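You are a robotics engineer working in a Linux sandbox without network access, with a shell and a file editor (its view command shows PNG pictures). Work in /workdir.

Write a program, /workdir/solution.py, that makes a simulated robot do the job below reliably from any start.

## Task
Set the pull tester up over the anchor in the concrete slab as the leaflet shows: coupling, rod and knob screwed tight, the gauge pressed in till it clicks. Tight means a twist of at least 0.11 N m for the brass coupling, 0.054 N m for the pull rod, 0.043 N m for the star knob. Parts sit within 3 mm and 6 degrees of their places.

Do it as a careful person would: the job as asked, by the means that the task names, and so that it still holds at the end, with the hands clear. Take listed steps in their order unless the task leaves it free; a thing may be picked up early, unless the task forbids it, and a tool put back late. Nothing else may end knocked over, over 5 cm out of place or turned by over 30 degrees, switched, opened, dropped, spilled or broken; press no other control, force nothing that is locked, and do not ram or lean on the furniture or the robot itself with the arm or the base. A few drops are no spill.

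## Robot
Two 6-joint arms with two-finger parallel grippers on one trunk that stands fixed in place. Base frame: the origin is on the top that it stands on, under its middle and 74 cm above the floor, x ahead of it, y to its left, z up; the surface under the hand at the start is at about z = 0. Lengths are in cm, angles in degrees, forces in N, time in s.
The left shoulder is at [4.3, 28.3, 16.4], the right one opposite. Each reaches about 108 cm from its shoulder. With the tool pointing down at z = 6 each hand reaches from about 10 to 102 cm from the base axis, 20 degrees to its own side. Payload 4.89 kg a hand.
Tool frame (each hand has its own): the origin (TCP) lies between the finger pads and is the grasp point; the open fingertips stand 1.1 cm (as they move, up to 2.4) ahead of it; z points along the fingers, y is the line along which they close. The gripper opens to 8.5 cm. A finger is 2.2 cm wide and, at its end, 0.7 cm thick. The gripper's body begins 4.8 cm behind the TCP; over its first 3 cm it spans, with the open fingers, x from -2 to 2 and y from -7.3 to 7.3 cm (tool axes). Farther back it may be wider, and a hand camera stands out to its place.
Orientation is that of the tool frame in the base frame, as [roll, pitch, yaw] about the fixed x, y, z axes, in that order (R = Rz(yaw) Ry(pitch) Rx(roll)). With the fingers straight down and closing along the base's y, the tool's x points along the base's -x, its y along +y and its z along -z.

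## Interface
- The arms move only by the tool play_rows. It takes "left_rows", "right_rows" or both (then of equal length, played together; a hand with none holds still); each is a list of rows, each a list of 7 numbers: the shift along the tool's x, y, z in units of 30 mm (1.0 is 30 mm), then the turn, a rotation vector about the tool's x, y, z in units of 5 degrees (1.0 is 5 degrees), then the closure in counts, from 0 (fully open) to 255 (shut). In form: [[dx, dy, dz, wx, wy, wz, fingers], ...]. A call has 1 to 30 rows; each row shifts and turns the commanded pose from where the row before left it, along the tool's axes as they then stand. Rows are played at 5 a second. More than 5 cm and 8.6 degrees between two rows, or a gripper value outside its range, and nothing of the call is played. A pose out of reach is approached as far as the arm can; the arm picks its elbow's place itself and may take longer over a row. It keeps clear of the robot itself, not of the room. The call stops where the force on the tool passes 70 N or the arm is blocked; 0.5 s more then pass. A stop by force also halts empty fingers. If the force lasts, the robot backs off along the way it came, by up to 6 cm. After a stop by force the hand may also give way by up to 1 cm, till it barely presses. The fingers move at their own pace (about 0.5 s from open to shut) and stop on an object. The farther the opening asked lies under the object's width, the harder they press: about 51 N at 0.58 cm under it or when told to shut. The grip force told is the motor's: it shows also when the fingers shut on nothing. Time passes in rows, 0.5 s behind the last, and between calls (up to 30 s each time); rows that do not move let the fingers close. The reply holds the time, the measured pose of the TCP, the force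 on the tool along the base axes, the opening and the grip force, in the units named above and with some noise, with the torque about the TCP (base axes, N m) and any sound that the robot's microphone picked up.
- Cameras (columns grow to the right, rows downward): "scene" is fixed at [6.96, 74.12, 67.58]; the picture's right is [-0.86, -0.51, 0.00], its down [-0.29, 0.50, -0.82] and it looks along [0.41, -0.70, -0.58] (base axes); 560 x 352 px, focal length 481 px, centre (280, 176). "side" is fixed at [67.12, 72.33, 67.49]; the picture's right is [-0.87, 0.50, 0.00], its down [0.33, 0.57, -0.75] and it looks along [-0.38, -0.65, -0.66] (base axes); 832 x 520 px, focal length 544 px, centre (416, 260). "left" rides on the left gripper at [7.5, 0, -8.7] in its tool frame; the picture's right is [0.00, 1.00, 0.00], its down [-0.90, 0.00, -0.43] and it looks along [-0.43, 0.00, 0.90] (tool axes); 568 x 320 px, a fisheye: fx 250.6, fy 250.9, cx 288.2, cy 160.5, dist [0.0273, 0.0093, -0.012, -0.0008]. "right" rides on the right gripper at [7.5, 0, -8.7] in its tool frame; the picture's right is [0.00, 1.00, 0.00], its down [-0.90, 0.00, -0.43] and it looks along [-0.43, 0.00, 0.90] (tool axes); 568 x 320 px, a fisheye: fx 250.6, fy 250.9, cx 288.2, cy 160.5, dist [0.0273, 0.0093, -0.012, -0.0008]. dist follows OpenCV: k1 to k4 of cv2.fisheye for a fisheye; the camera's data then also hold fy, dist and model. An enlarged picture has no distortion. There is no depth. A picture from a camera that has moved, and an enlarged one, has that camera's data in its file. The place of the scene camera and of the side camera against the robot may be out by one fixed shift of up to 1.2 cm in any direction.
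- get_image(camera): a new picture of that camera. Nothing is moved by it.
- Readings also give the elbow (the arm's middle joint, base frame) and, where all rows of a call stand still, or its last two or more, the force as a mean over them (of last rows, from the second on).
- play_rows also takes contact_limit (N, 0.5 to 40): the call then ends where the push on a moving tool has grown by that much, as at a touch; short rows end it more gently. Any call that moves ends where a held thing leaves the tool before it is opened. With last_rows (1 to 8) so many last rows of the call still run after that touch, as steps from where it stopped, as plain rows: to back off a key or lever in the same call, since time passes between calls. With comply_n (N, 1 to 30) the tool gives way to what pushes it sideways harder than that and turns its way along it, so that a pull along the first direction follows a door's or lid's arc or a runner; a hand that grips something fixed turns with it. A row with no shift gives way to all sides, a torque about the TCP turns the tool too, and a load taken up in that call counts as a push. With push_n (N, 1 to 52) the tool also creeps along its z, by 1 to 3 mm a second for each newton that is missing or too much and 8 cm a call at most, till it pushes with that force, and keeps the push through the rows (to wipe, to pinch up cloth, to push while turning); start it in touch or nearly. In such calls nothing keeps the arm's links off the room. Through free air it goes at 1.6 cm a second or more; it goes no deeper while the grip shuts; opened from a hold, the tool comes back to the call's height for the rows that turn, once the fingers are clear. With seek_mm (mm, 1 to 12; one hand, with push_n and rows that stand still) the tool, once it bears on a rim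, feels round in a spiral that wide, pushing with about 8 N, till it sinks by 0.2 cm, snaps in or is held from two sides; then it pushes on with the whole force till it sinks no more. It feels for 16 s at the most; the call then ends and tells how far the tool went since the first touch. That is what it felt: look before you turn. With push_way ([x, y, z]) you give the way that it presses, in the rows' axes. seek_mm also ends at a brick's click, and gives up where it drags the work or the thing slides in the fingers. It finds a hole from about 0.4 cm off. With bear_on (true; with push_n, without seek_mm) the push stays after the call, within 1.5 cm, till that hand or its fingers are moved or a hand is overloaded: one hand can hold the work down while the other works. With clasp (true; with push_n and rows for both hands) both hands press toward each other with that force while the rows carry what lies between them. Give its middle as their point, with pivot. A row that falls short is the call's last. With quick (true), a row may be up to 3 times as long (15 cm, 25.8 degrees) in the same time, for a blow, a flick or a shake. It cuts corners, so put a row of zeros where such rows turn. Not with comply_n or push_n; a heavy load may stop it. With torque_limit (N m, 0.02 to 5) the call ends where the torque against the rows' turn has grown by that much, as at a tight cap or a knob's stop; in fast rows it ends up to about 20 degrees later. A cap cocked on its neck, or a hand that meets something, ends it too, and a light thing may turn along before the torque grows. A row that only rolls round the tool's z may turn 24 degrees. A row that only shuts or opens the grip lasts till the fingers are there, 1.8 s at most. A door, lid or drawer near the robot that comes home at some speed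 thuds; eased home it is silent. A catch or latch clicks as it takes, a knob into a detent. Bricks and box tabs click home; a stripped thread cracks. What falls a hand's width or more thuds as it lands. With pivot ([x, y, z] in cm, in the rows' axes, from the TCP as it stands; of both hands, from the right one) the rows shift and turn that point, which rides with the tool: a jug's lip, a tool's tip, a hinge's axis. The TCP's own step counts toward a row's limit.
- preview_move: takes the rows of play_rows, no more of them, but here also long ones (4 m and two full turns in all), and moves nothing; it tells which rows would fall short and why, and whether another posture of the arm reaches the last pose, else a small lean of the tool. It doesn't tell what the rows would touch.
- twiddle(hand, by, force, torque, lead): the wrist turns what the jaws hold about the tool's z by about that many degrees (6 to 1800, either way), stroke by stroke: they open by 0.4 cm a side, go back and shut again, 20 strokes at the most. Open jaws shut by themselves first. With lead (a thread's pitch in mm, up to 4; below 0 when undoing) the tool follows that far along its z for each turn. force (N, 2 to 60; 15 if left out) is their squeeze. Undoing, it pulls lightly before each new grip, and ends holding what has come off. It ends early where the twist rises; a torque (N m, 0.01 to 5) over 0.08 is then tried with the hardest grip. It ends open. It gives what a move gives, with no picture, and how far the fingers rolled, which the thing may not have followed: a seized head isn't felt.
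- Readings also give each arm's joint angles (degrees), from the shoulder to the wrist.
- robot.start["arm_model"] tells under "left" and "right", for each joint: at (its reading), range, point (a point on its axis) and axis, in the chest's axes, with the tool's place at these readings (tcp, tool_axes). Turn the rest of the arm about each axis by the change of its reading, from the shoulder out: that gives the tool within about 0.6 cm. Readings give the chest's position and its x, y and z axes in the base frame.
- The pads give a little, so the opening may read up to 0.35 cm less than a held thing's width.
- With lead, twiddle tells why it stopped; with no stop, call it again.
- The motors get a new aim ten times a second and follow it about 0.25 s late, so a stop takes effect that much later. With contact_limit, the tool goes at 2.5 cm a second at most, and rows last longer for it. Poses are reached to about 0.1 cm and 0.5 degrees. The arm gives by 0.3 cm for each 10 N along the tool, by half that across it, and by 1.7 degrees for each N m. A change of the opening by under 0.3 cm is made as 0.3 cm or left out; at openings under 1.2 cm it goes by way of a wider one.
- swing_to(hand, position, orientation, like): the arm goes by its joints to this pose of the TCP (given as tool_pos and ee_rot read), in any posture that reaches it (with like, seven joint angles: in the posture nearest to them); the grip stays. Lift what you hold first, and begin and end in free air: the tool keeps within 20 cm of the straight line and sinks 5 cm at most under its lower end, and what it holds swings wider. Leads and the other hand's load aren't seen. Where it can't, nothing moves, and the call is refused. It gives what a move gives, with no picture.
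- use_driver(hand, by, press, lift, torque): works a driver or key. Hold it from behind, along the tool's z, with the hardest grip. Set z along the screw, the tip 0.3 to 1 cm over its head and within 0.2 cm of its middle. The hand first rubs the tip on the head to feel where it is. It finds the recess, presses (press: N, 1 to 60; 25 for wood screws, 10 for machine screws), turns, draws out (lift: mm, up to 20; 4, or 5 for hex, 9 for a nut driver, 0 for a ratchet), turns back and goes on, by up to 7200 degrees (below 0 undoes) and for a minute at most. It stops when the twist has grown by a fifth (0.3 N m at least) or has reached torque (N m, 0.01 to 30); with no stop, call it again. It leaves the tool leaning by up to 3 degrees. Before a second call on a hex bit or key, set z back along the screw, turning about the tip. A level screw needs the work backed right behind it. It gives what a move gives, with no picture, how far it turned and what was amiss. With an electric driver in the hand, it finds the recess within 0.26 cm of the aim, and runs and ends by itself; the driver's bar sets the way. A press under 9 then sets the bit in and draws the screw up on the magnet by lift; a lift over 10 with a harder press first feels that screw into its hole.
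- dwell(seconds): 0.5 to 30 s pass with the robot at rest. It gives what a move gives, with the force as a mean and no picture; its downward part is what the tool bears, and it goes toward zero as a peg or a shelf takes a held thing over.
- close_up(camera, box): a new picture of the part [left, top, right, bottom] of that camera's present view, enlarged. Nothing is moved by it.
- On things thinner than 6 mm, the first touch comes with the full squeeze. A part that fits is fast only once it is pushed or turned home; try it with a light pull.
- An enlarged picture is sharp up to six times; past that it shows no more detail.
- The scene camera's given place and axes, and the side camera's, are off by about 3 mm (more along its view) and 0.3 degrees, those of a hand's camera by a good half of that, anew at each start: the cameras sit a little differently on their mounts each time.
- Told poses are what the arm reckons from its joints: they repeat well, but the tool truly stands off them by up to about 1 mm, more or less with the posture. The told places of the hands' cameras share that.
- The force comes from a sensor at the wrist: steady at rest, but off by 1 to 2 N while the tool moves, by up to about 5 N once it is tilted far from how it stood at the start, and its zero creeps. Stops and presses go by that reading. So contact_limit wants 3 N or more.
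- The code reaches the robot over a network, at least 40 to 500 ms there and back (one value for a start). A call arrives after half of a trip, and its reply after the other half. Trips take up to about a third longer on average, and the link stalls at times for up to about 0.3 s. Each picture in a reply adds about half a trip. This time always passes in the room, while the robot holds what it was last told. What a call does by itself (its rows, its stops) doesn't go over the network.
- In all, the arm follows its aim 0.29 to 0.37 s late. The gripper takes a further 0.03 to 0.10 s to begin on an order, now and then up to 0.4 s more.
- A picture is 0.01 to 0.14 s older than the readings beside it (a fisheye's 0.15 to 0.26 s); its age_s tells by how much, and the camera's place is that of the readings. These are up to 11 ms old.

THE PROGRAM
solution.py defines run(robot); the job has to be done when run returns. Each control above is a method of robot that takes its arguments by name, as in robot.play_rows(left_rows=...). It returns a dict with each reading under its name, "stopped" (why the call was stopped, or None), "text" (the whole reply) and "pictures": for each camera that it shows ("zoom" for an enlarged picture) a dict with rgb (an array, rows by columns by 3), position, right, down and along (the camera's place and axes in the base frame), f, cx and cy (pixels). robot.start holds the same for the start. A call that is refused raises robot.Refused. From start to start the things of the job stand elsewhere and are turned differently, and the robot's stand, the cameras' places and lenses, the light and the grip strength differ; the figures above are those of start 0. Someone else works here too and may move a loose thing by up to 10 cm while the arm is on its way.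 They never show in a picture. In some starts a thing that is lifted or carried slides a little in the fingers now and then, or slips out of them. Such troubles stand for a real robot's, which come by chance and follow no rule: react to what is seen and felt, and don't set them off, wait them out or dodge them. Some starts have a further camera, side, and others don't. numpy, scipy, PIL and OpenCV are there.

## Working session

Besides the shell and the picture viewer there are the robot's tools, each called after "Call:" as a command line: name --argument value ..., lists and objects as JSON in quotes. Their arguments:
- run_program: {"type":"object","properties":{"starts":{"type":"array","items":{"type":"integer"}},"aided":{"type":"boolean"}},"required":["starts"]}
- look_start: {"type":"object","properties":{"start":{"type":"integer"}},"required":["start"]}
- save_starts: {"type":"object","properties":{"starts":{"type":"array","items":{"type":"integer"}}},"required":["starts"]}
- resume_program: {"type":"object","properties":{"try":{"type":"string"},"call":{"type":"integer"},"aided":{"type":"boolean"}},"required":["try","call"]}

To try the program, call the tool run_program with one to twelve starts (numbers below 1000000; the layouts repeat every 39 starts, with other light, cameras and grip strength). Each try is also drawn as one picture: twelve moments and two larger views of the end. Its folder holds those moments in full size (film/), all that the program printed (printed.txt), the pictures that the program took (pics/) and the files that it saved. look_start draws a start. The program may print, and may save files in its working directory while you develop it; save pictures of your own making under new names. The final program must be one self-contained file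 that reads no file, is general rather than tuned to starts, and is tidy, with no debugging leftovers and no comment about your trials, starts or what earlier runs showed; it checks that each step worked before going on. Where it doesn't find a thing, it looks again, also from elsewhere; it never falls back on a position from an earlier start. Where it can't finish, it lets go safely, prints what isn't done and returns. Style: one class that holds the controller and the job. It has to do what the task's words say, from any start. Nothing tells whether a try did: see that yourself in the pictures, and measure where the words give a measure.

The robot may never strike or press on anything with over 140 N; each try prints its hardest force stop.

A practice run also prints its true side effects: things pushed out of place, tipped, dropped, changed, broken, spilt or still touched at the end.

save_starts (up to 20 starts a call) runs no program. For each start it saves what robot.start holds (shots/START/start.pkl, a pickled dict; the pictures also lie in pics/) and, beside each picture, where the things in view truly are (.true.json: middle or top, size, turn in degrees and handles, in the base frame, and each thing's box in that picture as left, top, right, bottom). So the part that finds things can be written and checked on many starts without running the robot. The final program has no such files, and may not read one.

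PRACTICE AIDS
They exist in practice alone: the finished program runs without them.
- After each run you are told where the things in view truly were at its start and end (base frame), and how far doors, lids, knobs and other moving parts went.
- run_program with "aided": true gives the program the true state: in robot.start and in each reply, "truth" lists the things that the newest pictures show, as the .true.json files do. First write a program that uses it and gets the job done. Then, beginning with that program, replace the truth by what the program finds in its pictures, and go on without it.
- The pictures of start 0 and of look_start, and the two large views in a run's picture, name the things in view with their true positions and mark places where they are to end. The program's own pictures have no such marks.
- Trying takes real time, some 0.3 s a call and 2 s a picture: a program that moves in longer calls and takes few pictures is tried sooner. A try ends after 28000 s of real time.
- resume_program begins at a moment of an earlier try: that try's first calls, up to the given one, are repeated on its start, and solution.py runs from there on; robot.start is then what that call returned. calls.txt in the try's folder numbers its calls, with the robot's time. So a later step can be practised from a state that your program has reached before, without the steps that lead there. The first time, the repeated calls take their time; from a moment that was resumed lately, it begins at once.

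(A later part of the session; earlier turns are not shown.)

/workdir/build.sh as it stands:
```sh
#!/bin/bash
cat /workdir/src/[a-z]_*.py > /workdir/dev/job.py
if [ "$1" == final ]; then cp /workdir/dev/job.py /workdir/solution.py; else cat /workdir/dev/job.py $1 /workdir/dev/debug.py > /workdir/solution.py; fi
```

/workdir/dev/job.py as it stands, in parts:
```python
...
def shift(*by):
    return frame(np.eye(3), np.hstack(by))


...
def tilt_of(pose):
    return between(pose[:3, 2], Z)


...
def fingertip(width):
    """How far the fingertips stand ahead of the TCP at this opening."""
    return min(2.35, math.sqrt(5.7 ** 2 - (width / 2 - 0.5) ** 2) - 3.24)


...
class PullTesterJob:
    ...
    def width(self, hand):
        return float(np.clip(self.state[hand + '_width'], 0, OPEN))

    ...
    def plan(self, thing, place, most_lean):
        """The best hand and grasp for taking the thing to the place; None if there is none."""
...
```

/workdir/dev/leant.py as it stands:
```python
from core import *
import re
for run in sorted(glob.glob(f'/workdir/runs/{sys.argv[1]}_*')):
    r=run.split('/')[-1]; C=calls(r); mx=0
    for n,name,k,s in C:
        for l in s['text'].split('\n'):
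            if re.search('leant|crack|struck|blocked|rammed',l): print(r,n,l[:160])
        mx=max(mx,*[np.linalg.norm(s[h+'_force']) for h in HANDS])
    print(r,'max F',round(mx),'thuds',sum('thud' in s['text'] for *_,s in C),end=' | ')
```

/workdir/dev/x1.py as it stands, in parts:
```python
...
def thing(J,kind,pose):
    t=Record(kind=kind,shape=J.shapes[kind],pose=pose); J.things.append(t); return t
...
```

Call:
run_program --starts '[79,84,90,91,92,93,94,95]'

```text
start 79: the program ran to its end; ended at 1490 s after 478 calls; force stops 0; side effects: none; picture: runs/031_start79/film.png
truly, at the start (base frame, cm): tester leg middle [13.0, 7.0, 3.2], turned -115.0 degrees; tester leg middle [43.7, 41.1, 3.2], turned -167.0 degrees; tester leg middle [32.2, 20.9, 0.9], turned -179.0 degrees; tester bridge middle [27.0, 44.2, 2.0], turned -157.0 degrees; load cell middle [25.5, -7.8, 1.4], turned -23.0 degrees; thrust bearing middle [20.1, -34.8, 0.6], turned -70.0 degrees; hardened washer middle [33.3, -27.6, 2.5], turned -90.0 degrees; brass coupling middle [45.1, 2.7, 1.7], turned -156.0 degrees; pull rod middle [40.3, -13.4, 7.1], turned -90.0 degrees; star knob middle [22.9, -25.7, 3.0], turned -79.0 degrees; force gauge middle [48.9, -6.2, 2.0], turned 149.0 degrees; pull tester leaflet middle [60.6, 31.0, 13.3], turned -92.0 degrees; gauge holder middle [32.5, -21.0, 1.4], turned -90.0 degrees
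truly, at the end (base frame, cm): tester leg middle [29.3, 10.2, 10.2], turned -111.0 degrees; tester leg middle [29.3, 0.8, 10.2], turned 94.0 degrees; tester leg middle [37.4, 5.5, 10.2], turned 130.0 degrees; tester bridge middle [33.4, 5.5, 13.5], turned -90.0 degrees; load cell middle [32.1, 2.9, 16.0], turned -88.0 degrees; thrust bearing middle [32.0, 5.5, 18.0], turned -28.0 degrees; hardened washer middle [32.0, 5.5, 18.7], turned -52.0 degrees; brass coupling middle [32.0, 5.5, 8.5], turned -4.0 degrees; pull rod middle [32.0, 5.5, 14.5], turned 106.0 degrees; star knob middle [32.0, 5.5, 20.4], turned 134.0 degrees; force gauge middle [32.2, -1.2, 17.7], turned 131.0 degrees; gauge holder middle [32.5, -21.0, 1.4], turned -90.0 degrees; pull tester leaflet middle [60.6, 31.0, 13.3], turned -92.0 degrees
Trying again: the bearing did not come up.
Trying again: the bearing did not come up.
The pull tester is set up.

start 84: the program ran to its end; ended at 1202 s after 412 calls; force stops 0; side effects: none; picture: runs/031_start84/film.png
truly, at the start (base frame, cm): tester leg middle [30.2, 38.1, 3.2], turned -4.0 degrees; tester leg middle [44.6, -2.8, 3.2], turned -144.0 degrees; tester leg middle [34.9, 19.2, 3.2], turned 57.0 degrees; tester bridge middle [5.0, 15.1, 2.0], turned 158.0 degrees; load cell middle [15.9, -21.7, 2.8], turned -86.0 degrees; thrust bearing middle [4.4, -18.8, 0.6], turned -97.0 degrees; hardened washer middle [24.2, -32.6, 2.5], turned -86.0 degrees; brass coupling middle [34.4, -2.9, 1.7], turned 138.0 degrees; pull rod middle [30.3, -18.0, 7.1], turned -86.0 degrees; star knob middle [25.6, -39.8, 1.6], turned -75.0 degrees; force gauge middle [38.7, -18.1, 2.0], turned -179.0 degrees; pull tester leaflet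 middle [51.4, 26.5, 13.3], turned -90.0 degrees; gauge holder middle [23.0, -26.1, 1.4], turned -86.0 degrees
truly, at the end (base frame, cm): tester leg middle [27.4, 0.5, 10.2], turned -79.0 degrees; tester leg middle [19.3, -4.2, 10.2], turned 171.0 degrees; tester leg middle [19.3, 5.2, 10.2], turned 23.0 degrees; tester bridge middle [21.3, -0.7, 13.5], turned 150.0 degrees; load cell middle [22.0, -2.0, 16.0], turned -88.0 degrees; hardened washer middle [22.0, 0.5, 18.7], turned -51.0 degrees; brass coupling middle [22.0, 0.5, 8.5], turned 7.0 degrees; pull rod middle [22.0, 0.5, 14.5], turned 122.0 degrees; star knob middle [22.0, 0.5, 20.4], turned 118.0 degrees; force gauge middle [22.1, -6.1, 17.8], turned -142.0 degrees; leg and bridge holder middle [14.9, 23.3, 1.5], turned -71.0 degrees; gauge holder middle [23.0, -26.1, 1.4], turned -86.0 degrees; pull tester leaflet middle [51.4, 26.5, 13.3], turned -90.0 degrees
The pull tester is set up.

start 90: the program ran to its end; ended at 1241 s after 435 calls; force stops 0; side effects: none; picture: runs/031_start90/film.png
truly, at the start (base frame, cm): tester leg middle [42.2, 33.2, 3.2], turned -31.0 degrees; tester leg middle [22.2, 37.5, 3.2], turned -10.0 degrees; tester leg middle [49.7, -4.4, 3.2], turned 64.0 degrees; tester bridge middle [13.6, 14.9, 1.9], turned 104.0 degrees; load cell middle [19.4, -37.3, 1.4], turned -59.0 degrees; thrust bearing middle [14.6, -8.6, 0.6], turned 74.0 degrees; hardened washer middle [32.6, -30.8, 2.5], turned -88.0 degrees; brass coupling middle [45.8, -30.4, 1.7], turned 83.0 degrees; pull rod middle [39.0, -16.3, 7.1], turned -88.0 degrees; star knob middle [34.9, -42.0, 1.6], turned 113.0 degrees; force gauge middle [32.1, -16.9, 3.4], turned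 97.0 degrees; pull tester leaflet middle [58.5, 25.4, 13.3], turned -90.0 degrees; gauge holder middle [31.5, -24.2, 1.4], turned -88.0 degrees; leg and bridge holder middle [26.2, 22.5, 1.5], turned -79.0 degrees
truly, at the end (base frame, cm): tester leg middle [37.4, 0.5, 10.2], turned -84.0 degrees; tester leg middle [29.3, 5.2, 10.2], turned 72.0 degrees; tester leg middle [29.3, -4.2, 10.2], turned 27.0 degrees; tester bridge middle [31.3, 1.7, 13.5], turned 30.0 degrees; load cell middle [32.0, -2.1, 16.0], turned -89.0 degrees; thrust bearing middle [32.0, 0.5, 18.0], turned 101.0 degrees; hardened washer middle [32.0, 0.5, 18.7], turned -44.0 degrees; brass coupling middle [32.0, 0.5, 8.5], turned -50.0 degrees; pull rod middle [32.0, 0.5, 14.5], turned 125.0 degrees; star knob middle [32.0, 0.5, 20.4], turned -30.0 degrees; force gauge middle [32.1, -6.1, 17.7], turned 125.0 degrees; gauge holder middle [31.5, -24.2, 1.4], turned -88.0 degrees; leg and bridge holder middle [26.2, 22.5, 1.5], turned -79.0 degrees
Trying again: the fingers missed the bridge.
The pull tester is set up.

start 91: the program ran to its end; ended at 1343 s after 441 calls; force stops 0; side effects: none; picture: runs/031_start91/film.png
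truly, at the start (base frame, cm): tester leg middle [45.4, -8.5, 3.2], turned 108.0 degrees; tester leg middle [17.2, 2.0, 3.2], turned 146.0 degrees; tester leg middle [34.6, 39.2, 3.2], turned -12.0 degrees; tester bridge middle [23.5, 17.8, 1.1], turned 19.0 degrees; load cell middle [15.5, -30.2, 1.4], turned 137.0 degrees; thrust bearing middle [23.4, -14.4, 1.4], turned 31.0 degrees; hardened washer middle [33.3, -32.6, 2.5], turned -90.0 degrees; brass coupling middle [44.1, -14.2, 1.7], turned 18.0 degrees; pull rod middle [40.3, -18.4, 7.1], turned -90.0 degrees; star knob middle [41.6, -39.8, 1.9], turned -127.0 degrees; force gauge middle [48.1, -23.6, 2.0], turned 172.0 degrees; pull tester leaflet middle [58.8, 20.7, 13.3], turned -90.0 degrees; gauge holder middle [32.5, -26.0, 1.4], turned -90.0 degrees; leg and bridge holder middle [37.1, 24.9, 1.5], turned -91.0 degrees
truly, at the end (base frame, cm): tester leg middle [37.4, 0.5, 10.2], turned 133.0 degrees; tester leg middle [29.3, 5.2, 10.2], turned 161.0 degrees; tester leg middle [29.3, -4.2, 10.2], turned -112.0 degrees; tester bridge middle [31.3, 1.7, 13.5], turned 30.0 degrees; load cell middle [32.0, -2.0, 16.0], turned -90.0 degrees; thrust bearing middle [32.0, 0.5, 18.0], turned 9.0 degrees; hardened washer middle [32.0, 0.5, 18.7], turned -24.0 degrees; brass coupling middle [32.0, 0.5, 8.5], turned -105.0 degrees; pull rod middle [32.0, 0.5, 14.5], turned 125.0 degrees; star knob middle [32.0, 0.5, 20.4], turned -150.0 degrees; force gauge middle [31.9, -6.0, 17.8], turned -135.0 degrees; gauge holder middle [32.5, -26.0, 1.4], turned -90.0 degrees; pull tester leaflet middle [58.8, 20.7, 13.3], turned -90.0 degrees; leg and bridge holder middle [37.1, 24.9, 1.5], turned -91.0 degrees
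The pull tester is set up.

start 92: the program ran to its end; ended at 1394 s after 439 calls; force stops 0; side effects: none; picture: runs/031_start92/film.png
truly, at the start (base frame, cm): tester leg middle [41.7, 45.4, 3.2], turned -135.0 degrees; tester leg middle [18.0, 13.6, 3.2], turned -29.0 degrees; tester leg middle [51.8, 1.7, 3.2], turned -12.0 degrees; tester bridge middle [31.1, 34.4, 2.5], turned -133.0 degrees; load cell middle [16.0, -17.4, 1.4], turned -180.0 degrees; thrust bearing middle [50.3, -34.7, 0.6], turned 19.0 degrees; hardened washer middle [33.3, -27.6, 2.5], turned -90.0 degrees; brass coupling middle [39.7, -7.5, 1.5], turned 73.0 degrees; pull rod middle [40.3, -13.4, 7.1], turned -90.0 degrees; star knob middle [47.1, -26.2, 1.6], turned 82.0 degrees; force gauge middle [46.7, -18.3, 2.0], turned 73.0 degrees; pull tester leaflet middle [59.3, 29.3, 13.3], turned -94.0 degrees; gauge holder middle [32.5, -21.0, 1.4], turned -90.0 degrees; leg and bridge holder middle [35.2, 29.9, 1.5], turned -104.0 degrees
truly, at the end (base frame, cm): tester leg middle [29.3, 0.8, 10.2], turned 119.0 degrees; tester leg middle [29.3, 10.2, 10.2], turned -18.0 degrees; tester leg middle [37.4, 5.5, 10.2], turned 9.0 degrees; tester bridge middle [31.4, 4.3, 13.5], turned 150.0 degrees; load cell middle [32.0, 3.0, 16.0], turned -89.0 degrees; thrust bearing middle [32.0, 5.5, 18.0], turned 65.0 degrees; hardened washer middle [32.0, 5.5, 18.7], turned -51.0 degrees; brass coupling middle [32.0, 5.5, 8.5], turned -1.0 degrees; pull rod middle [32.0, 5.5, 14.5], turned 121.0 degrees; star knob middle [32.0, 5.5, 20.4], turned -91.0 degrees; force gauge middle [32.0, -1.0, 17.8], turned 111.0 degrees; gauge holder middle [32.5, -21.0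, 1.4], turned -90.0 degrees; leg and bridge holder middle [35.2, 30.0, 1.5], turned -104.0 degrees; pull tester leaflet middle [59.3, 29.3, 13.3], turned -94.0 degrees
The pull tester is set up.

start 93: the program ran to its end; ended at 1212 s after 407 calls; force stops 0; side effects: none; picture: runs/031_start93/film.png
truly, at the start (base frame, cm): tester leg middle [45.8, 12.9, 3.2], turned -175.0 degrees; tester leg middle [41.5, 33.6, 3.2], turned -114.0 degrees; tester leg middle [48.0, 31.9, 3.2], turned 88.0 degrees; tester bridge middle [28.2, 11.0, 2.2], turned -103.0 degrees; load cell middle [15.7, -25.5, 2.0], turned 56.0 degrees; thrust bearing middle [31.6, -17.1, 0.9], turned -99.0 degrees; hardened washer middle [27.5, -38.0, 2.5], turned -93.0 degrees; brass coupling middle [33.7, -46.8, 1.7], turned 57.0 degrees; pull rod middle [35.2, -24.2, 7.1], turned -93.0 degrees; star knob middle [24.8, -30.2, 3.0], turned -64.0 degrees; force gauge middle [48.5, -36.6, 2.0], turned 149.0 degrees; pull tester leaflet middle [61.8, 18.9, 13.3], turned -90.0 degrees; gauge holder middle [27.0, -31.4, 1.4], turned -93.0 degrees; leg and bridge holder middle [30.3, 20.1, 1.5], turned -92.0 degrees
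truly, at the end (base frame, cm): tester leg middle [37.4, -4.5, 10.2], turned 175.0 degrees; tester leg middle [29.3, -9.1, 10.2], turned 160.0 degrees; tester leg middle [29.3, 0.2, 10.2], turned 38.0 degrees; tester bridge middle [33.3, -4.5, 13.5], turned -90.0 degrees; load cell middle [32.1, -7.0, 16.0], turned -89.0 degrees; thrust bearing middle [31.9, -4.5, 18.0], turned 31.0 degrees; hardened washer middle [32.0, -4.5, 18.7], turned -38.0 degrees; brass coupling middle [32.0, -4.5, 8.5], turned -32.0 degrees; pull rod middle [32.0, -4.5, 14.5], turned 125.0 degrees; star knob middle [32.0, -4.5, 20.4], turned 118.0 degrees; force gauge middle [32.1, -11.0, 17.8], turned -141.0 degrees; leg and bridge holder middle [30.3, 20.1, 1.5], turned -92.0 degrees; gauge holder middle [27.0, -31.4, 1.4], turned -93.0 degrees; pull tester leaflet middle [61.8, 18.9, 13.3], turned -90.0 degrees
The pull tester is set up.

start 94: the program ran to its end; ended at 1177 s after 406 calls; force stops 0; side effects: none; picture: runs/031_start94/film.png
truly, at the start (base frame, cm): tester leg middle [46.6, 12.7, 3.2], turned 103.0 degrees; tester leg middle [46.5, 34.7, 3.2], turned 160.0 degrees; tester leg middle [52.1, 12.1, 3.2], turned 34.0 degrees; tester bridge middle [27.8, 26.9, 2.7], turned 34.0 degrees; load cell middle [29.8, -8.7, 2.0], turned -51.0 degrees; thrust bearing middle [38.1, -7.6, 2.0], turned 52.0 degrees; hardened washer middle [42.3, -24.6, 2.5], turned -88.0 degrees; brass coupling middle [47.5, -0.5, 1.7], turned 161.0 degrees; pull rod middle [48.8, -10.1, 7.1], turned -88.0 degrees; star knob middle [16.4, -20.7, 1.6], turned 13.0 degrees; force gauge middle [53.3, -23.3, 1.6], turned -43.0 degrees; pull tester leaflet middle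 [61.4, 36.5, 13.3], turned -90.0 degrees; gauge holder middle [41.3, -18.0, 1.4], turned -88.0 degrees; leg and bridge holder middle [27.7, 35.3, 1.5], turned -59.0 degrees
truly, at the end (base frame, cm): tester leg middle [29.3, 15.2, 10.2], turned 87.0 degrees; tester leg middle [37.4, 10.5, 10.2], turned 114.0 degrees; tester leg middle [29.3, 5.8, 10.2], turned -25.0 degrees; tester bridge middle [31.3, 11.7, 13.5], turned 30.0 degrees; load cell middle [32.1, 8.0, 16.0], turned -88.0 degrees; thrust bearing middle [32.0, 10.6, 18.0], turned 61.0 degrees; hardened washer middle [32.0, 10.5, 18.7], turned -52.0 degrees; brass coupling middle [32.0, 10.5, 8.5], turned -13.0 degrees; pull rod middle [32.0, 10.5, 14.5], turned 108.0 degrees; star knob middle [32.0, 10.5, 20.4], turned -167.0 degrees; force gauge middle [32.2, 4.0, 17.8], turned 72.0 degrees; gauge holder middle [41.3, -18.0, 1.4], turned -88.0 degrees; leg and bridge holder middle [27.7, 35.3, 1.5], turned -59.0 degrees
The pull tester is set up.

start 95: the program ran to its end; ended at 1431 s after 437 calls; force stops 0; side effects: none; picture: runs/031_start95/film.png
truly, at the start (base frame, cm): tester leg middle [44.0, 31.7, 3.2], turned -172.0 degrees; tester leg middle [53.9, 5.8, 3.2], turned 111.0 degrees; tester leg middle [24.5, 11.8, 3.2], turned -17.0 degrees; tester bridge middle [22.0, 36.2, 2.0], turned 11.0 degrees; load cell middle [14.5, -22.9, 1.4], turned -119.0 degrees; thrust bearing middle [54.7, -11.3, 0.6], turned -99.0 degrees; hardened washer middle [30.7, -33.6, 2.5], turned -86.0 degrees; brass coupling middle [33.6, -42.4, 1.7], turned 54.0 degrees; pull rod middle [36.6, -18.9, 7.1], turned -86.0 degrees; star knob middle [24.5, -40.7, 1.9], turned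 144.0 degrees; force gauge middle [30.0, -19.7, 3.4], turned -157.0 degrees; pull tester leaflet middle [61.2, 30.8, 13.3], turned -92.0 degrees; leg and bridge holder middle [28.1, 26.1, 1.5], turned -82.0 degrees; gauge holder middle [29.4, -27.1, 1.4], turned -86.0 degrees
truly, at the end (base frame, cm): tester leg middle [29.3, 5.2, 10.2], turned 135.0 degrees; tester leg middle [29.3, -4.2, 10.2], turned 21.0 degrees; tester leg middle [37.4, 0.5, 10.2], turned -64.0 degrees; tester bridge middle [31.4, -0.7, 13.5], turned 150.0 degrees; load cell middle [32.0, -2.1, 16.0], turned -89.0 degrees; thrust bearing middle [32.0, 0.5, 18.0], turned -109.0 degrees; hardened washer middle [32.0, 0.5, 18.7], turned -21.0 degrees; brass coupling middle [32.0, 0.5, 8.5], turned -44.0 degrees; pull rod middle [32.0, 0.5, 14.5], turned 126.0 degrees; star knob middle [32.0, 0.5, 20.4], turned 60.0 degrees; force gauge middle [32.1, -6.2, 17.7], turned -122.0 degrees; leg and bridge holder middle [28.1, 26.1, 1.5], turned -82.0 degrees; gauge holder middle [29.4, -27.1, 1.4], turned -86.0 degrees; pull tester leaflet middle [61.2, 30.8, 13.3], turned -92.0 degrees
Trying again: the fingers missed the bridge.
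The pull tester is set up.
```

```bash
cd /workdir; for s in 90 95; do grep "candidates bridge" runs/031_start$s/log.txt | head -1; sed -n '/install bridge/,/install cell/p' runs/031_start$s/log.txt | cut -c1-150 | head -16; done; grep -h -A3 "check_grip.*" runs/031_start{79,84}/log.txt | grep -E "check_grip.* <[-0-9. ]* [6-8]\.[0-9]* t" | head; python dev/leant.py 031
```

```text
 candidates bridge  <15.01 15.33 1.09 t10 y-47>0.51  
install bridge t676 #225
 examine bridge v68+2 True <15.00 15.37 0.99 t9 y-47> m0.80 
 plan bridge @<31.96 0.59 12.45 t0 y0> 50  l cost0.9 lean0 g<0.00 0.00 3.35 t180 y150> sp1.3 st6.5 lift[-1.51 -0.29 9.88]  
 pick bridge t682 #229
  confirm bridge v70+1 <15.01 15.36 0.99 t9 y-47>  
 pick bridge !! the fingers missed the bridge
 recover  t695 #236
 examine bridge v71+2 False <15.01 15.36 0.99 t9 y-47> m0.33<9.45 22.20 0.57 t0 y73> 
 candidates bridge  <9.72 22.17 0.00 t0 y73>0.54  
 examine bridge v76+2 True <9.64 22.24 -0.08 t0 y73> m0.74 
 plan bridge @<31.96 0.59 12.45 t0 y0> 50  r cost2.0 lean0 g<0.00 0.00 3.35 t180 y-165> sp1.3 st6.5 lift[0.00 0.00 10.00]  
 pick bridge t726 #254
  confirm bridge v78+1 <9.61 22.20 -0.08 t0 y73>  
 put right t754 #263
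  check_grip right v79+1 True  <0.07 0.02 3.35 t180 y-165> 
  check_grip right v80+1 True  <0.09 0.02 3.34 t180 y-165> 
 candidates bridge  <22.25 34.47 1.20 t10 y-18>0.53  
install bridge t737 #216
 examine bridge v64+2 True <22.23 34.62 1.11 t10 y-18> m0.77 
 plan bridge @<31.95 0.43 12.45 t0 y0> 50  l cost2.7 lean20 g<0.64 -0.17 3.38 t160 y165> sp1.3 st6.5 lift[1.31 -0.11 9.91]  
 pick bridge t746 #220
  confirm bridge v66+1 <22.25 34.62 1.11 t10 y-18>  
 pick bridge !! the fingers missed the bridge
 recover  t765 #227
 examine bridge v67+2 True <21.49 40.10 -0.09 t0 y96> m0.74 
 plan bridge @<31.95 0.43 12.45 t0 y0> 50  l cost2.9 lean20 g<-0.17 -0.64 3.38 t160 y-105> sp1.3 st6.5 lift[0.00 0.00 10.00]  
 pick bridge t778 #234
  confirm bridge v69+1 <21.47 40.15 -0.09 t0 y96>  
 put left t808 #243
  check_grip left v70+1 True  <0.48 0.01 3.36 t160 y-104> 
  check_grip left v71+1 True  <0.47 0.01 3.36 t160 y-104> 
  #252 l cont5 p[31.66 0.92 15.78] F[-0.72 2.46 5.09] w4.24 TOUCH 
 examine bridge v72+2 True <31.96 0.42 12.42 t0 y-120> m0.78 
  check_grip left v41+1 True  <0.00 -0.01 8.99 t180 y-120> 
  check_grip left v42+1 True  <0.01 -0.00 8.99 t180 y-120> 
  check_grip right v43+1 True  <0.02 0.01 8.92 t180 y30> 
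  check_grip right v44+1 True  <0.03 0.02 8.92 t180 y30> 
031_start79 max F 30 thuds 0 | 031_start84 max F 24 thuds 0 | 031_start90 max F 32 thuds 0 | 031_start91 max F 24 thuds 0 | 031_start92 max F 24 thuds 0 | 031_start93 max F 29 thuds 0 | 031_start94 max F 24 thuds 0 | 031_start95 max F 30 thuds 0 | 
```

```bash
cd /workdir && cat > dev/x6.py <<'E'

import copy as _cp
_take=PullTesterJob.take; _slid={}
_BY=dict(leg=(2.65,1.0),rod=(2.0,1.16),coupling=(1.5,2.6),knob=(0.6,None),gauge=(0.8,None),bridge=(0.5,None),cell=(1.2,None))
def _t(self,hand,thing,plan):
    n=_slid.get(thing.kind,0)
    if thing.kind in _BY and n<(2 if thing.kind=='leg' else 1) and plan.lean<=20 and tilt_of(thing.pose)<20:
        _slid[thing.kind]=n+1; by,w=_BY[thing.kind]; p=_cp.copy(plan)
        tip=(plan.grasp@shift(0,0,fingertip(plan.width)))[2,3]
        if thing.kind=='leg': by=5.6-tip
        by=min(by,thing.shape.height-0.55-tip)
        p.grasp=shift(0,0,by)@plan.grasp; p.width=w or plan.width
        _take(self,hand,thing,p); thing.grip=thing.grip@shift(0,0,by); thing.width=plan.width-0.04
        print('slid',thing.kind,round(by,2),self.width(hand))
    else: _take(self,hand,thing,plan)
PullTesterJob.take=_t
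E
./build.sh dev/x6.py
```

```text
(no output)
```

Call:
run_program --starts '[42,46]' --aided true

```text
start 42: the program ran to its end; ended at 1257 s after 453 calls; force stops 0; side effects: none; picture: runs/032_start42/film.png
truly, at the start (base frame, cm): tester leg middle [19.3, 19.2, 3.2], turned 59.0 degrees; tester leg middle [46.1, 25.6, 3.2], turned -128.0 degrees; tester leg middle [46.6, 13.1, 3.2], turned -9.0 degrees; tester bridge middle [25.0, 38.9, 2.5], turned -116.0 degrees; load cell middle [22.2, -6.8, 2.0], turned 12.0 degrees; thrust bearing middle [49.9, -4.5, 0.6], turned 153.0 degrees; hardened washer middle [33.3, -22.6, 2.5], turned -90.0 degrees; brass coupling middle [50.1, 2.7, 1.7], turned -91.0 degrees; pull rod middle [40.3, -8.4, 7.1], turned -90.0 degrees; star knob middle [47.5, -25.5, 1.6], turned 64.0 degrees; force gauge middle [17.5, -27.1, 2.0], turned 31.0 degrees; pull tester leaflet middle [61.4, 30.3, 13.3], turned -91.0 degrees
truly, at the end (base frame, cm): tester leg middle [29.3, 5.8, 10.2], turned 83.0 degrees; tester leg middle [29.3, 15.2, 10.2], turned 149.0 degrees; tester leg middle [37.4, 10.5, 10.2], turned -70.0 degrees; tester bridge middle [33.4, 10.5, 13.5], turned -90.0 degrees; load cell middle [32.0, 8.0, 16.0], turned -90.0 degrees; thrust bearing middle [32.0, 10.5, 18.0], turned 163.0 degrees; hardened washer middle [32.0, 10.5, 18.7], turned -59.0 degrees; brass coupling middle [32.0, 10.5, 8.5], turned 92.0 degrees; pull rod middle [32.0, 10.5, 14.5], turned 103.0 degrees; star knob middle [32.0, 10.5, 20.4], turned -30.0 degrees; force gauge middle [32.1, 4.0, 17.8], turned 47.0 degrees; gauge holder middle [32.5, -16.0, 1.4], turned -90.0 degrees; pull tester leaflet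 middle [61.4, 30.3, 13.3], turned -91.0 degrees
slid coupling 1.5 2.55
slid rod 2.0 1.13
slid leg 2.65 0.99
Trying again: the leg did not go into its place.
slid leg 2.65 0.99
Trying again: the leg did not go into its place.
slid bridge 0.5 4.23
slid cell 1.2 4.83
slid knob 0.6 4.99
Trying again: the knob slipped out of the fingers.
slid gauge 0.8 4.88
The pull tester is set up.

start 46: the program ran to its end; ended at 1340 s after 440 calls; force stops 0; side effects: none; picture: runs/032_start46/film.png
truly, at the start (base frame, cm): tester leg middle [43.3, 36.3, 3.2], turned -164.0 degrees; tester leg middle [44.3, 7.2, 3.2], turned -7.0 degrees; tester leg middle [37.4, 27.6, 3.2], turned 73.0 degrees; tester bridge middle [9.9, 21.3, 2.4], turned -106.0 degrees; load cell middle [41.1, -5.7, 1.4], turned -106.0 degrees; thrust bearing middle [30.2, -38.3, 2.0], turned 83.0 degrees; hardened washer middle [38.6, -35.1, 2.5], turned -63.0 degrees; brass coupling middle [29.1, -17.9, 1.7], turned 67.0 degrees; pull rod middle [38.5, -19.2, 7.1], turned -63.0 degrees; star knob middle [12.8, -18.4, 1.6], turned -112.0 degrees; force gauge middle [48.2, -25.3, 2.4], turned 119.0 degrees; pull tester leaflet middle [56.3, 31.0, 13.3], turned -90.0 degrees; gauge holder middle [34.9, -29.5, 1.4], turned -63.0 degrees
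truly, at the end (base frame, cm): tester leg middle [24.3, -4.2, 10.2], turned 117.0 degrees; tester leg middle [24.3, 5.2, 10.2], turned -70.0 degrees; tester leg middle [32.4, 0.5, 10.2], turned 31.0 degrees; tester bridge middle [28.4, 0.6, 13.5], turned -90.0 degrees; load cell middle [27.1, -2.0, 16.0], turned -88.0 degrees; thrust bearing middle [27.0, 0.5, 18.0], turned 152.0 degrees; hardened washer middle [27.0, 0.4, 18.7], turned -6.0 degrees; brass coupling middle [27.0, 0.5, 8.5], turned -12.0 degrees; pull rod middle [27.0, 0.5, 14.5], turned 146.0 degrees; star knob middle [27.0, 0.5, 20.4], turned 60.0 degrees; force gauge middle [27.2, -6.1, 17.7], turned -96.0 degrees; gauge holder middle [34.9, -29.5, 1.4], turned -63.0 degrees; leg and bridge holder middle [20.0, 23.1, 1.5], turned -78.0 degrees
slid coupling 1.5 2.59
slid rod 2.0 1.15
slid leg 2.65 1.01
slid leg 2.65 1.01
Trying again: the leg did not go into its place.
slid bridge 0.5 4.39
slid cell 1.2 4.85
slid knob 0.6 5.04
slid gauge 0.8 4.87
The pull tester is set up.
```

```bash
cd /workdir && ls && wc -l src/* && cat build.sh && ls runs | tail -20
```

```text
__pycache__
build.sh
dev
mont.py
pics
runs
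sheet.py
shots
solution.py
src
start0
v
   103 src/a_geometry.py
   179 src/b_shapes.py
    86 src/c_models.py
   224 src/d_vision.py
   164 src/e_arms.py
   215 src/f_search.py
    44 src/g_grasps.py
   303 src/m_motion.py
   155 src/n_finding.py
   169 src/o_planning.py
   366 src/p_handling.py
  2008 total
#!/bin/bash
cat /workdir/src/[a-z]_*.py > /workdir/dev/job.py
if [ "$1" == final ]; then cp /workdir/dev/job.py /workdir/solution.py; else cat /workdir/dev/job.py $1 /workdir/dev/debug.py > /workdir/solution.py; fi
028_start82
028_start83
028_start84
028_start85
028_start86
028_start87
028_start88
028_start89
029_start44
030_start44
031_start79
031_start84
031_start90
031_start91
031_start92
031_start93
031_start94
031_start95
032_start42
032_start46
```

```bash
cd /workdir && cat src/p_handling*
```

```text
    # ------------------------------------------------------------------------------------ handling

    def confirm(self, thing, hand):
        """One picture from where the hand is; if it shows the thing about where it is thought to be, how far off."""
        view, world = self.snap(hand, middle_of(thing), thing.shape.radius + 2), self.world([thing])
        pose = fit(thing.shape, thing.pose, [view], world, freedom=FLAT[:, :3 if thing.shape.period else 2])
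        merit, shown = agreement(thing.shape, pose, [view], world)
        return pose if merit > SEEN and shown > 0.3 else None

    def pick(self, thing, plan):
        hand, tool = plan.hand, thing.pose @ plan.grasp
        self.aim = hand, tool
        self.travel(hand, tool @ shift(0, 0, -plan.stand), [tool, shift(plan.lift) @ tool])
        seen = self.confirm(thing, hand)
        if seen is None or length(seen[:3, 3] - thing.pose[:3, 3]) > 0.35:
            raise RuntimeError(f'the {name_of(thing)} is no longer where it was')
        thing.pose = seen
        self.take(hand, thing, plan)
        start = self.tool(hand)
        if (self.glide(hand, shift(unit(plan.lift) * 2.5) @ start, 0.5, still=0, contact_limit=15)
                or self.glide(hand, shift(plan.lift) @ start, 2, contact_limit=25)):
            if self.holds(hand):
                self.glide(hand, start, 0.5, contact_limit=8)
                self.let_go(hand)
            raise RuntimeError(f'the {name_of(thing)} did not come up')

    def take(self, hand, thing, plan):
        """Goes in and shuts the fingers on the thing; a thin one is taken with the fingertips on what it lies on."""
        tool = thing.pose @ plan.grasp
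        self.set_fingers(hand, plan.width + plan.spare)
        if not self.glide(hand, tool @ shift(0, 0, -3.5), 1.0, still=0, contact_limit=6):
            self.glide(hand, tool, 0.4, contact_limit=5)
        if length(self.tool(hand)[:3, 3] - tool[:3, 3]) > 0.3:
            raise RuntimeError(f'the fingers met something on their way to the {name_of(thing)}')
        deeper = tool @ shift(0, 0, 0.4)
        if thing.shape.height < 0.5 and self.hand_gaps(deeper[None], self.hand_points(hand), [thing])[0] < 0:
            self.set_fingers(hand, plan.width + 0.5)
            self.glide(hand, deeper, 0.08, contact_limit=3)
        if not -0.75 < self.set_fingers(hand, 0) - plan.width < 0.35:
            self.set_fingers(hand, max(plan.width, self.width(hand)) + plan.spare)
            raise RuntimeError(f'the fingers missed the {name_of(thing)}')
        grip = inverse(self.tool(hand)) @ thing.pose
        centre, axis = carry(grip, thing.shape.middle[2] * Z), grip[:3, 2]
        thing.grip = shift(-centre[1] * Y) @ about(centre, aligned(axis, unit(axis * (Y if abs(axis[1]) > 0.7 else 1 - Y)))) @ grip
        thing.width, thing.fast, thing.deliveries, self.load[hand] = self.width(hand), False, 0, thing

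    def holds(self, hand):
        return self.width(hand) > 0.5

    def check_grip(self, hand):
        """Sees how the held thing sits between the fingers, where it may have slid or turned; says whether it could."""
        thing, tool = self.load[hand], self.tool(hand)
        if not self.holds(hand):
            raise RuntimeError(f'the {name_of(thing)} slipped out of the fingers')
        shape, expected, world = thing.shape, tool @ thing.grip, self.world()
        same_width, thing.width = abs(self.width(hand) - thing.width) < 0.3, self.width(hand)
        views = [self.snap(hand, carry(expected, shape.middle), shape.radius + 1.5)]
        pinch = carry(tool, (0, 0, fingertip(thing.width) - 0.8))

        def settled(start, play):
            """A fit that keeps near the expected pose, by so much along and about the tool's axes."""
            def prior(pose, centre):
                back = step_of(shift(-centre) @ expected @ inverse(pose) @ shift(centre))
                rows = np.kron(np.eye(2), tool[:3, :3].T) * 0.009 / np.array(play)[:, None]
                return rows, rows @ back
            spin = np.outer(np.hstack([0, 0, 0, expected[:3, 2]]), [1] * bool(shape.period and abs(thing.grip[1, 2]) < 0.7))
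            freedom = np.hstack([np.eye(6, 3), np.hstack([0, 0, 0, tool[:3, 1]])[:, None], spin])
            pose = fit(shape, start, views, world, freedom=freedom, prior=prior)
            return pose, agreement(shape, pose, views, world)[0]

        pose, merit = settled(expected, (0.15, 0.06, 0.06, 0.03, 0.03, 0.03))
        slides, swings = ((0,), (0,)) if same_width and merit > SURE else ((0, 0.5, 1.1, 1.8, 2.5, 3.2), (0, 9, -9, 20, -20, 35, -35))
        starts = [shift(0, 0, -slide) @ about(pinch, turn(tool[:3, 1], swing)) @ expected for slide in slides for swing in swings]
        slid, better = max((settled(start, (1, 0.06, 1, 0.3, 0.3, 0.3)) for start in starts), key=lambda found: found[1])
        if max(merit, better) > 0.35:
            thing.grip = inverse(tool) @ (slid if better > merit + 0.07 else pose)
        return max(merit, better) > 0.35

    def put(self, hand, place):
        """Takes the held thing over the place and lowers it till it sits there; says whether there was a way."""
        thing = self.load[hand]
        if abs(self.width(hand) - thing.width) > 0.3:
            self.check_grip(hand)
        way = self.placing(hand, thing, thing.grip, thing.width, place)
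        if way is None:
            return False

        def over(height):
            return shift(0, 0, height) @ way.pose @ inverse(thing.grip)

        self.aim = hand, over(0)
        self.travel(hand, over(way.rise), [over(0)])
        if not place.entry:
            self.check_grip(hand)
            if not self.glide(hand, over(2.0), 0.6, still=0, contact_limit=6):
                self.glide(hand, over(-0.35), 0.25, contact_limit=5)
            return True
        for height in (1.8, 1.0):
            if not self.check_grip(hand):
                raise RuntimeError(f'the {name_of(thing)} can not be made out in the fingers')
            if self.glide(hand, over(place.entry + height), 1.0, contact_limit=6):
                raise RuntimeError(f'the {name_of(thing)} met something over its place')
        self.glide(hand, over(place.entry + 0.4), 0.3, still=3, contact_limit=6)
        thing.weight = self.force(hand)[2]
        self.seat(hand, over(0)[2, 3], place.slack)
        return True

    def seat(self, hand, level, slack):
        """Lowers the tool to that level; where what it holds bears on a rim before, feels round for the way in."""
        for attempt in range(3):
            if attempt:
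                self.push(hand, 10, seek_mm=2 + attempt)
            tool = self.tool(hand)
            self.glide(hand, shift(0, 0, level - 0.35 - tool[2, 3]) @ tool, 0.25, contact_limit=5)
            if not self.holds(hand):
                break
            if self.tool(hand)[2, 3] < level + slack:
                return
        raise RuntimeError(f'the {name_of(self.load[hand])} did not go into its place')

    def let_go(self, hand, spare=SLIGHT):
        thing, self.load[hand] = self.load[hand], None
        thing.pose = self.tool(hand) @ thing.grip
        self.set_fingers(hand, thing.width + spare)

    def withdraw(self, hand):
        """Takes the hand into the open, back along its fingers or straight up, and opens it if it is empty."""
        tool, thing = self.tool(hand), self.load[hand]
        if self.clearance(hand, self.joints(hand), alone=True)[0] < 1:
            paths = [receding(tool, way, STEPS_OUT[2:]) for way in ([Z] if thing else [-tool[:3, 2], Z])]
            points = self.hand_points(hand) if thing else np.vstack([self.hand_points(hand), hand_skin(round(10 * OPEN))])
            path = max(paths, key=lambda path: min(self.hand_gaps(path, self.hand_points(hand)).min(), 0.1))
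            path = path[np.logical_and.accumulate(~np.isnan(solve(hand, path)).any(1))]
            if len(path):
                self.glide(hand, path[0], 0.5, still=0)
                self.glide(hand, path[np.argmax(self.hand_gaps(path, points, horizon=ROOMY + 1))], 1.0, contact_limit=15)
        if not thing and self.closure[hand]:
            self.set_fingers(hand, OPEN + 1)

    def drag_out(self, thing):
        """Sets the shut fingertips on a part that no grasp fits, and draws it toward the open."""
        plan = self.plan_drag(thing)
        if plan is None:
            raise RuntimeError(f'no hand gets at the {name_of(thing)}')
        hand, self.aim = plan.hand, (plan.hand, plan.tool)
        self.travel(hand, plan.tool @ shift(0, 0, -plan.stand), [plan.tool])
        self.set_fingers(hand, 0)
        self.glide(hand, plan.tool @ shift(0, 0, 0.5), 0.3, contact_limit=4)
        if length(self.tool(hand)[:3, 3] - plan.tool[:3, 3]) > 0.6:
            raise RuntimeError(f'the fingers met something on their way to the {name_of(thing)}')
        self.glide(hand, plan.drag @ self.tool(hand), 0.3, push_n=5, push_way=(-self.tool(hand)[2, :3]).tolist())
        thing.pose = plan.drag @ thing.pose
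        self.failures.append(self.aim)
        self.withdraw(hand)

    def recover(self):
        """Sorts out what the hands still hold, and takes them into the open."""
        for hand in HANDS:
            thing = self.load[hand]
            if thing:
                self.play(hand, [], 3)
                if not self.holds(hand):
                    thing.pose, thing.last, self.load[hand] = None, self.tool(hand)[:3, 3], None
            self.withdraw(hand)

    # ----------------------------------------------------------------------------------- fastening

    def start_thread(self, hand):
        """Gives the held part its first half turn without letting go, and tries with a light pull that it has caught."""
        start, thing = self.tool(hand), self.load[hand]
        foot = (start @ thing.grip)[:3, 3]
        self.play(hand, [shift(0, 0, -PITCH * angle / 360) @ about(foot, turn(Z, -angle)) @ start
                         for angle in np.linspace(0, FIRST_TURN, 21)[1:]], 3)
        turned, pressing = self.tool(hand), self.force(hand)[2]
        self.glide(hand, shift(0, 0, 0.03 * max(pressing - thing.weight, 0) + 0.2) @ turned, 0.1, still=4)
        pull = thing.weight - self.force(hand)[2]
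        if pull < 2.5:
            raise RuntimeError(f'the {name_of(thing)}\'s thread did not catch')
        self.glide(hand, shift(0, 0, -0.03 * pull) @ self.tool(hand), 0.1)

    def tighten(self, hand, thing, seat):
        """Screws the part that stands between the open fingers down till the twist rises."""
        tool = self.tool(hand)
        self.glide(hand, shift((seat.poses[0] - tool)[:2, 3], 0) @ about(tool[:3, 3], aligned(tool[:3, 2], -Z)) @ tool, 0.3)
        for _ in range(5):
            self.state = self.robot.twiddle(hand=hand, by=1800, force=20, torque=TWISTS[thing.kind], lead=10 * PITCH)
            self.closure[hand] = closure_for(self.width(hand))
            if self.state['stopped']:
                break
        thing.pose, thing.fast = seat.poses[0], 'twist' in (self.state['stopped'] or '')
        if not thing.fast:
            raise RuntimeError(f'the {name_of(thing)} did not come tight')

    def press_home(self, hand, forces):
        """Pushes down ever harder till the click is heard; says whether it was."""
        for force in forces:
            self.push(hand, force)
            if clicked(self.state):
                return True
        return False

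    def come_over(self, thing, width, level):
        """Brings a hand straight down on the part, its fingers round that width and their tips at that level; returns which."""
        grip = inverse(shift(0, 0, level + fingertip(width)) @ DOWN)
        for hand in (self.active, OTHER[self.active]):
            way = self.placing(hand, thing, grip, width, place_of(shift(thing.pose[:3, 3]) @ SPINS))
            if way:
                tool = way.pose @ inverse(grip)
                self.travel(hand, shift(0, 0, way.rise) @ tool, [tool])
                self.set_fingers(hand, width and width + SLIGHT)
                if self.glide(hand, tool, 0.5, contact_limit=6) and width:
                    raise RuntimeError(f'the fingers met something on their way to the {name_of(thing)}')
                return hand
        raise RuntimeError(f'no hand gets at the {name_of(thing)}')

    def fasten(self, thing, seat):
        """Screws a part that sits loose in its seat tight, or presses it home."""
        if seat.twist:
            width, low, _, _ = thing.shape.holds[-1]
            hand = self.come_over(thing, width, low + 0.3)
            self.tighten(hand, thing, seat)
        else:
            hand = self.come_over(thing, 0, thing.shape.height + 0.3)
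            thing.fast = self.press_home(hand, (12, 22, 32, 42, 52))
        self.withdraw(hand)

    def true_up(self, gauge):
        """Says whether the gauge stands where the leaflet shows it; if not, turns the cell back by it."""
        cell, centre = self.part('cell'), self.slab.pose[:3, 3]
        error = wrapped(bearing_of(self.seat_of(cell).poses[0, :3, 0]) - bearing_of(gauge.pose[:3, 3] - centre))
        if abs(error) < 1.8:
            return True
        back, (width, low, _, _) = about(centre, turn(Z, error)), gauge.shape.holds[0]
        hand = self.come_over(gauge, width, low + 0.3)
        self.set_fingers(hand, width - 0.2)
        self.glide(hand, back @ self.tool(hand), 0.1, contact_limit=12)
        self.set_fingers(hand, width + SLIGHT)
        cell.pose, gauge.pose = back @ cell.pose, back @ gauge.pose
        self.withdraw(hand)
        return False

    # ------------------------------------------------------------------------------------- the job

    def seat_of(self, thing):
        """The place that the leaflet gives the part."""
        height, entry, slack = SEATS[thing.kind]
        pose, turns = self.slab.pose @ shift(0, 0, height), SPINS
        if thing.kind == 'leg':
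            legs = [id(other) for other in self.things if other.kind == 'leg']
            pose = pose @ shift(SOCKET_CIRCLE * heading(120 * legs.index(id(thing))))
        elif thing.kind == 'gauge':
            pose = shift(carry(self.part('cell').pose, PORT * X) * (1, 1, 0) + height * Z)
        elif thing.kind == 'cell':
            turns = spins(-90)
        elif thing.kind == 'bridge':
            turns = spins(0, 120, 240)
        return place_of(pose @ turns, entry=entry, slack=slack, above=0.35 * (thing.kind in REVERSIBLE),
                        twist=FIRST_TURN * (thing.kind in TWISTS))

    def part(self, kind):
        return next(thing for thing in self.things if thing.kind == kind)

    def height_in(self, thing, seat):
        """How far the thing stands over its seat, if it is in line with it."""
        off = thing.pose[:3, 3] - seat.poses[0, :3, 3]
        askew = thing.shape.period > 60 and min(between(thing.pose[:3, 0], pose[:3, 0]) for pose in seat.poses) > 4.5
        return np.inf if length(off[:2]) > 0.28 or tilt_of(thing.pose) > 6 or askew else off[2]

    def set_down(self, hand):
        thing = self.load[hand]
        for tilt in (thing.shape.side,) if thing.kind == 'rod' else (0, thing.shape.side, 180):
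            if self.put(hand, self.free_place(thing, tilt)):
                self.let_go(hand)
                return self.withdraw(hand)
        raise RuntimeError(f'there is no place to set the {name_of(thing)} down')

    def deliver(self, hand, place, seat):
        """Takes the held part to the place, and makes it fast if that is its seat."""
        thing = self.load[hand]
        thing.deliveries += 1
        if thing.deliveries > 3 or not self.put(hand, place):
            return self.set_down(hand)
        if place is seat and seat.twist:
            self.start_thread(hand)
            self.let_go(hand, 0.9)
            self.tighten(hand, thing, seat)
        elif place is seat and thing.kind == 'gauge':
            thing.fast = self.press_home(hand, (10, 17, 24, 31))
            self.let_go(hand)
        else:
            self.let_go(hand)
        if place is seat:
            thing.pose = min(seat.poses, key=lambda pose: between(pose[:3, 0], thing.pose[:3, 0]))
        else:
            self.failures.append(self.aim)
        return self.withdraw(hand)

    def advance(self, thing, seat):
        """Brings the part one step nearer to sitting in its seat; says whether it does so already."""
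        for hand in HANDS:
            if self.load[hand]:
                self.deliver(hand, seat, seat)
                return False
        if thing.pose is None and length((thing.last - seat.poses[0, :3, 3])[:2]) < 2.5:
            thing.pose = seat.poses[0]
        self.find(thing)
        height = self.height_in(thing, seat)
        if (seat.twist or thing.kind == 'gauge') and height < seat.slack and not (thing.fast and height < 0.25):
            self.fasten(thing, seat)
        elif height < 0.25:
            return thing.kind != 'gauge' or self.true_up(thing)
        else:
            plan = self.plan_for(thing, seat)
            if plan:
                self.pick(thing, plan)
                self.deliver(plan.hand, plan.place, seat)
            else:
                self.drag_out(thing)
        return False

    def install(self, thing):
        if thing.kind == 'gauge':
            self.find(self.part('cell'))
        troubles, self.failures = [], []
        for _ in range(20):
            try:
                self.aim = None
                if self.advance(thing, self.seat_of(thing)):
                    return
            except (RuntimeError, self.robot.Refused) as trouble:
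                troubles.append(str(trouble))
                self.failures += [self.aim] if self.aim else []
                self.recover()
                if troubles.count(str(trouble)) > (1 if 'not found' in str(trouble) else 6):
                    raise
                print(f'Trying again: {trouble}.')
        raise RuntimeError(f'the {name_of(thing)} could not be fitted')

    def stand_down(self, hand):
        """Sets down what the hand still holds, if need be right where it is, and takes the hand clear."""
        try:
            if self.load[hand]:
                self.set_down(hand)
        except (RuntimeError, self.robot.Refused):
            if self.load[hand]:
                self.glide(hand, shift(0, 0, -self.tool(hand)[2, 3]) @ self.tool(hand), 0.5, contact_limit=5)
                self.let_go(hand)
        self.withdraw(hand)

    def run(self):
        steps = [thing for kind in SEATS for thing in self.things if thing.kind == kind]
        try:
            self.survey()
            while steps:
                self.install(steps[0])
                del steps[0]
            print('The pull tester is set up.')
        except (RuntimeError, self.robot.Refused) as trouble:
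            print(f'Stopped: {trouble}. Not fitted: {", ".join(map(name_of, steps))}.')
            for hand in HANDS:
                self.stand_down(hand)


def run(robot):
    PullTesterJob(robot).run()
```

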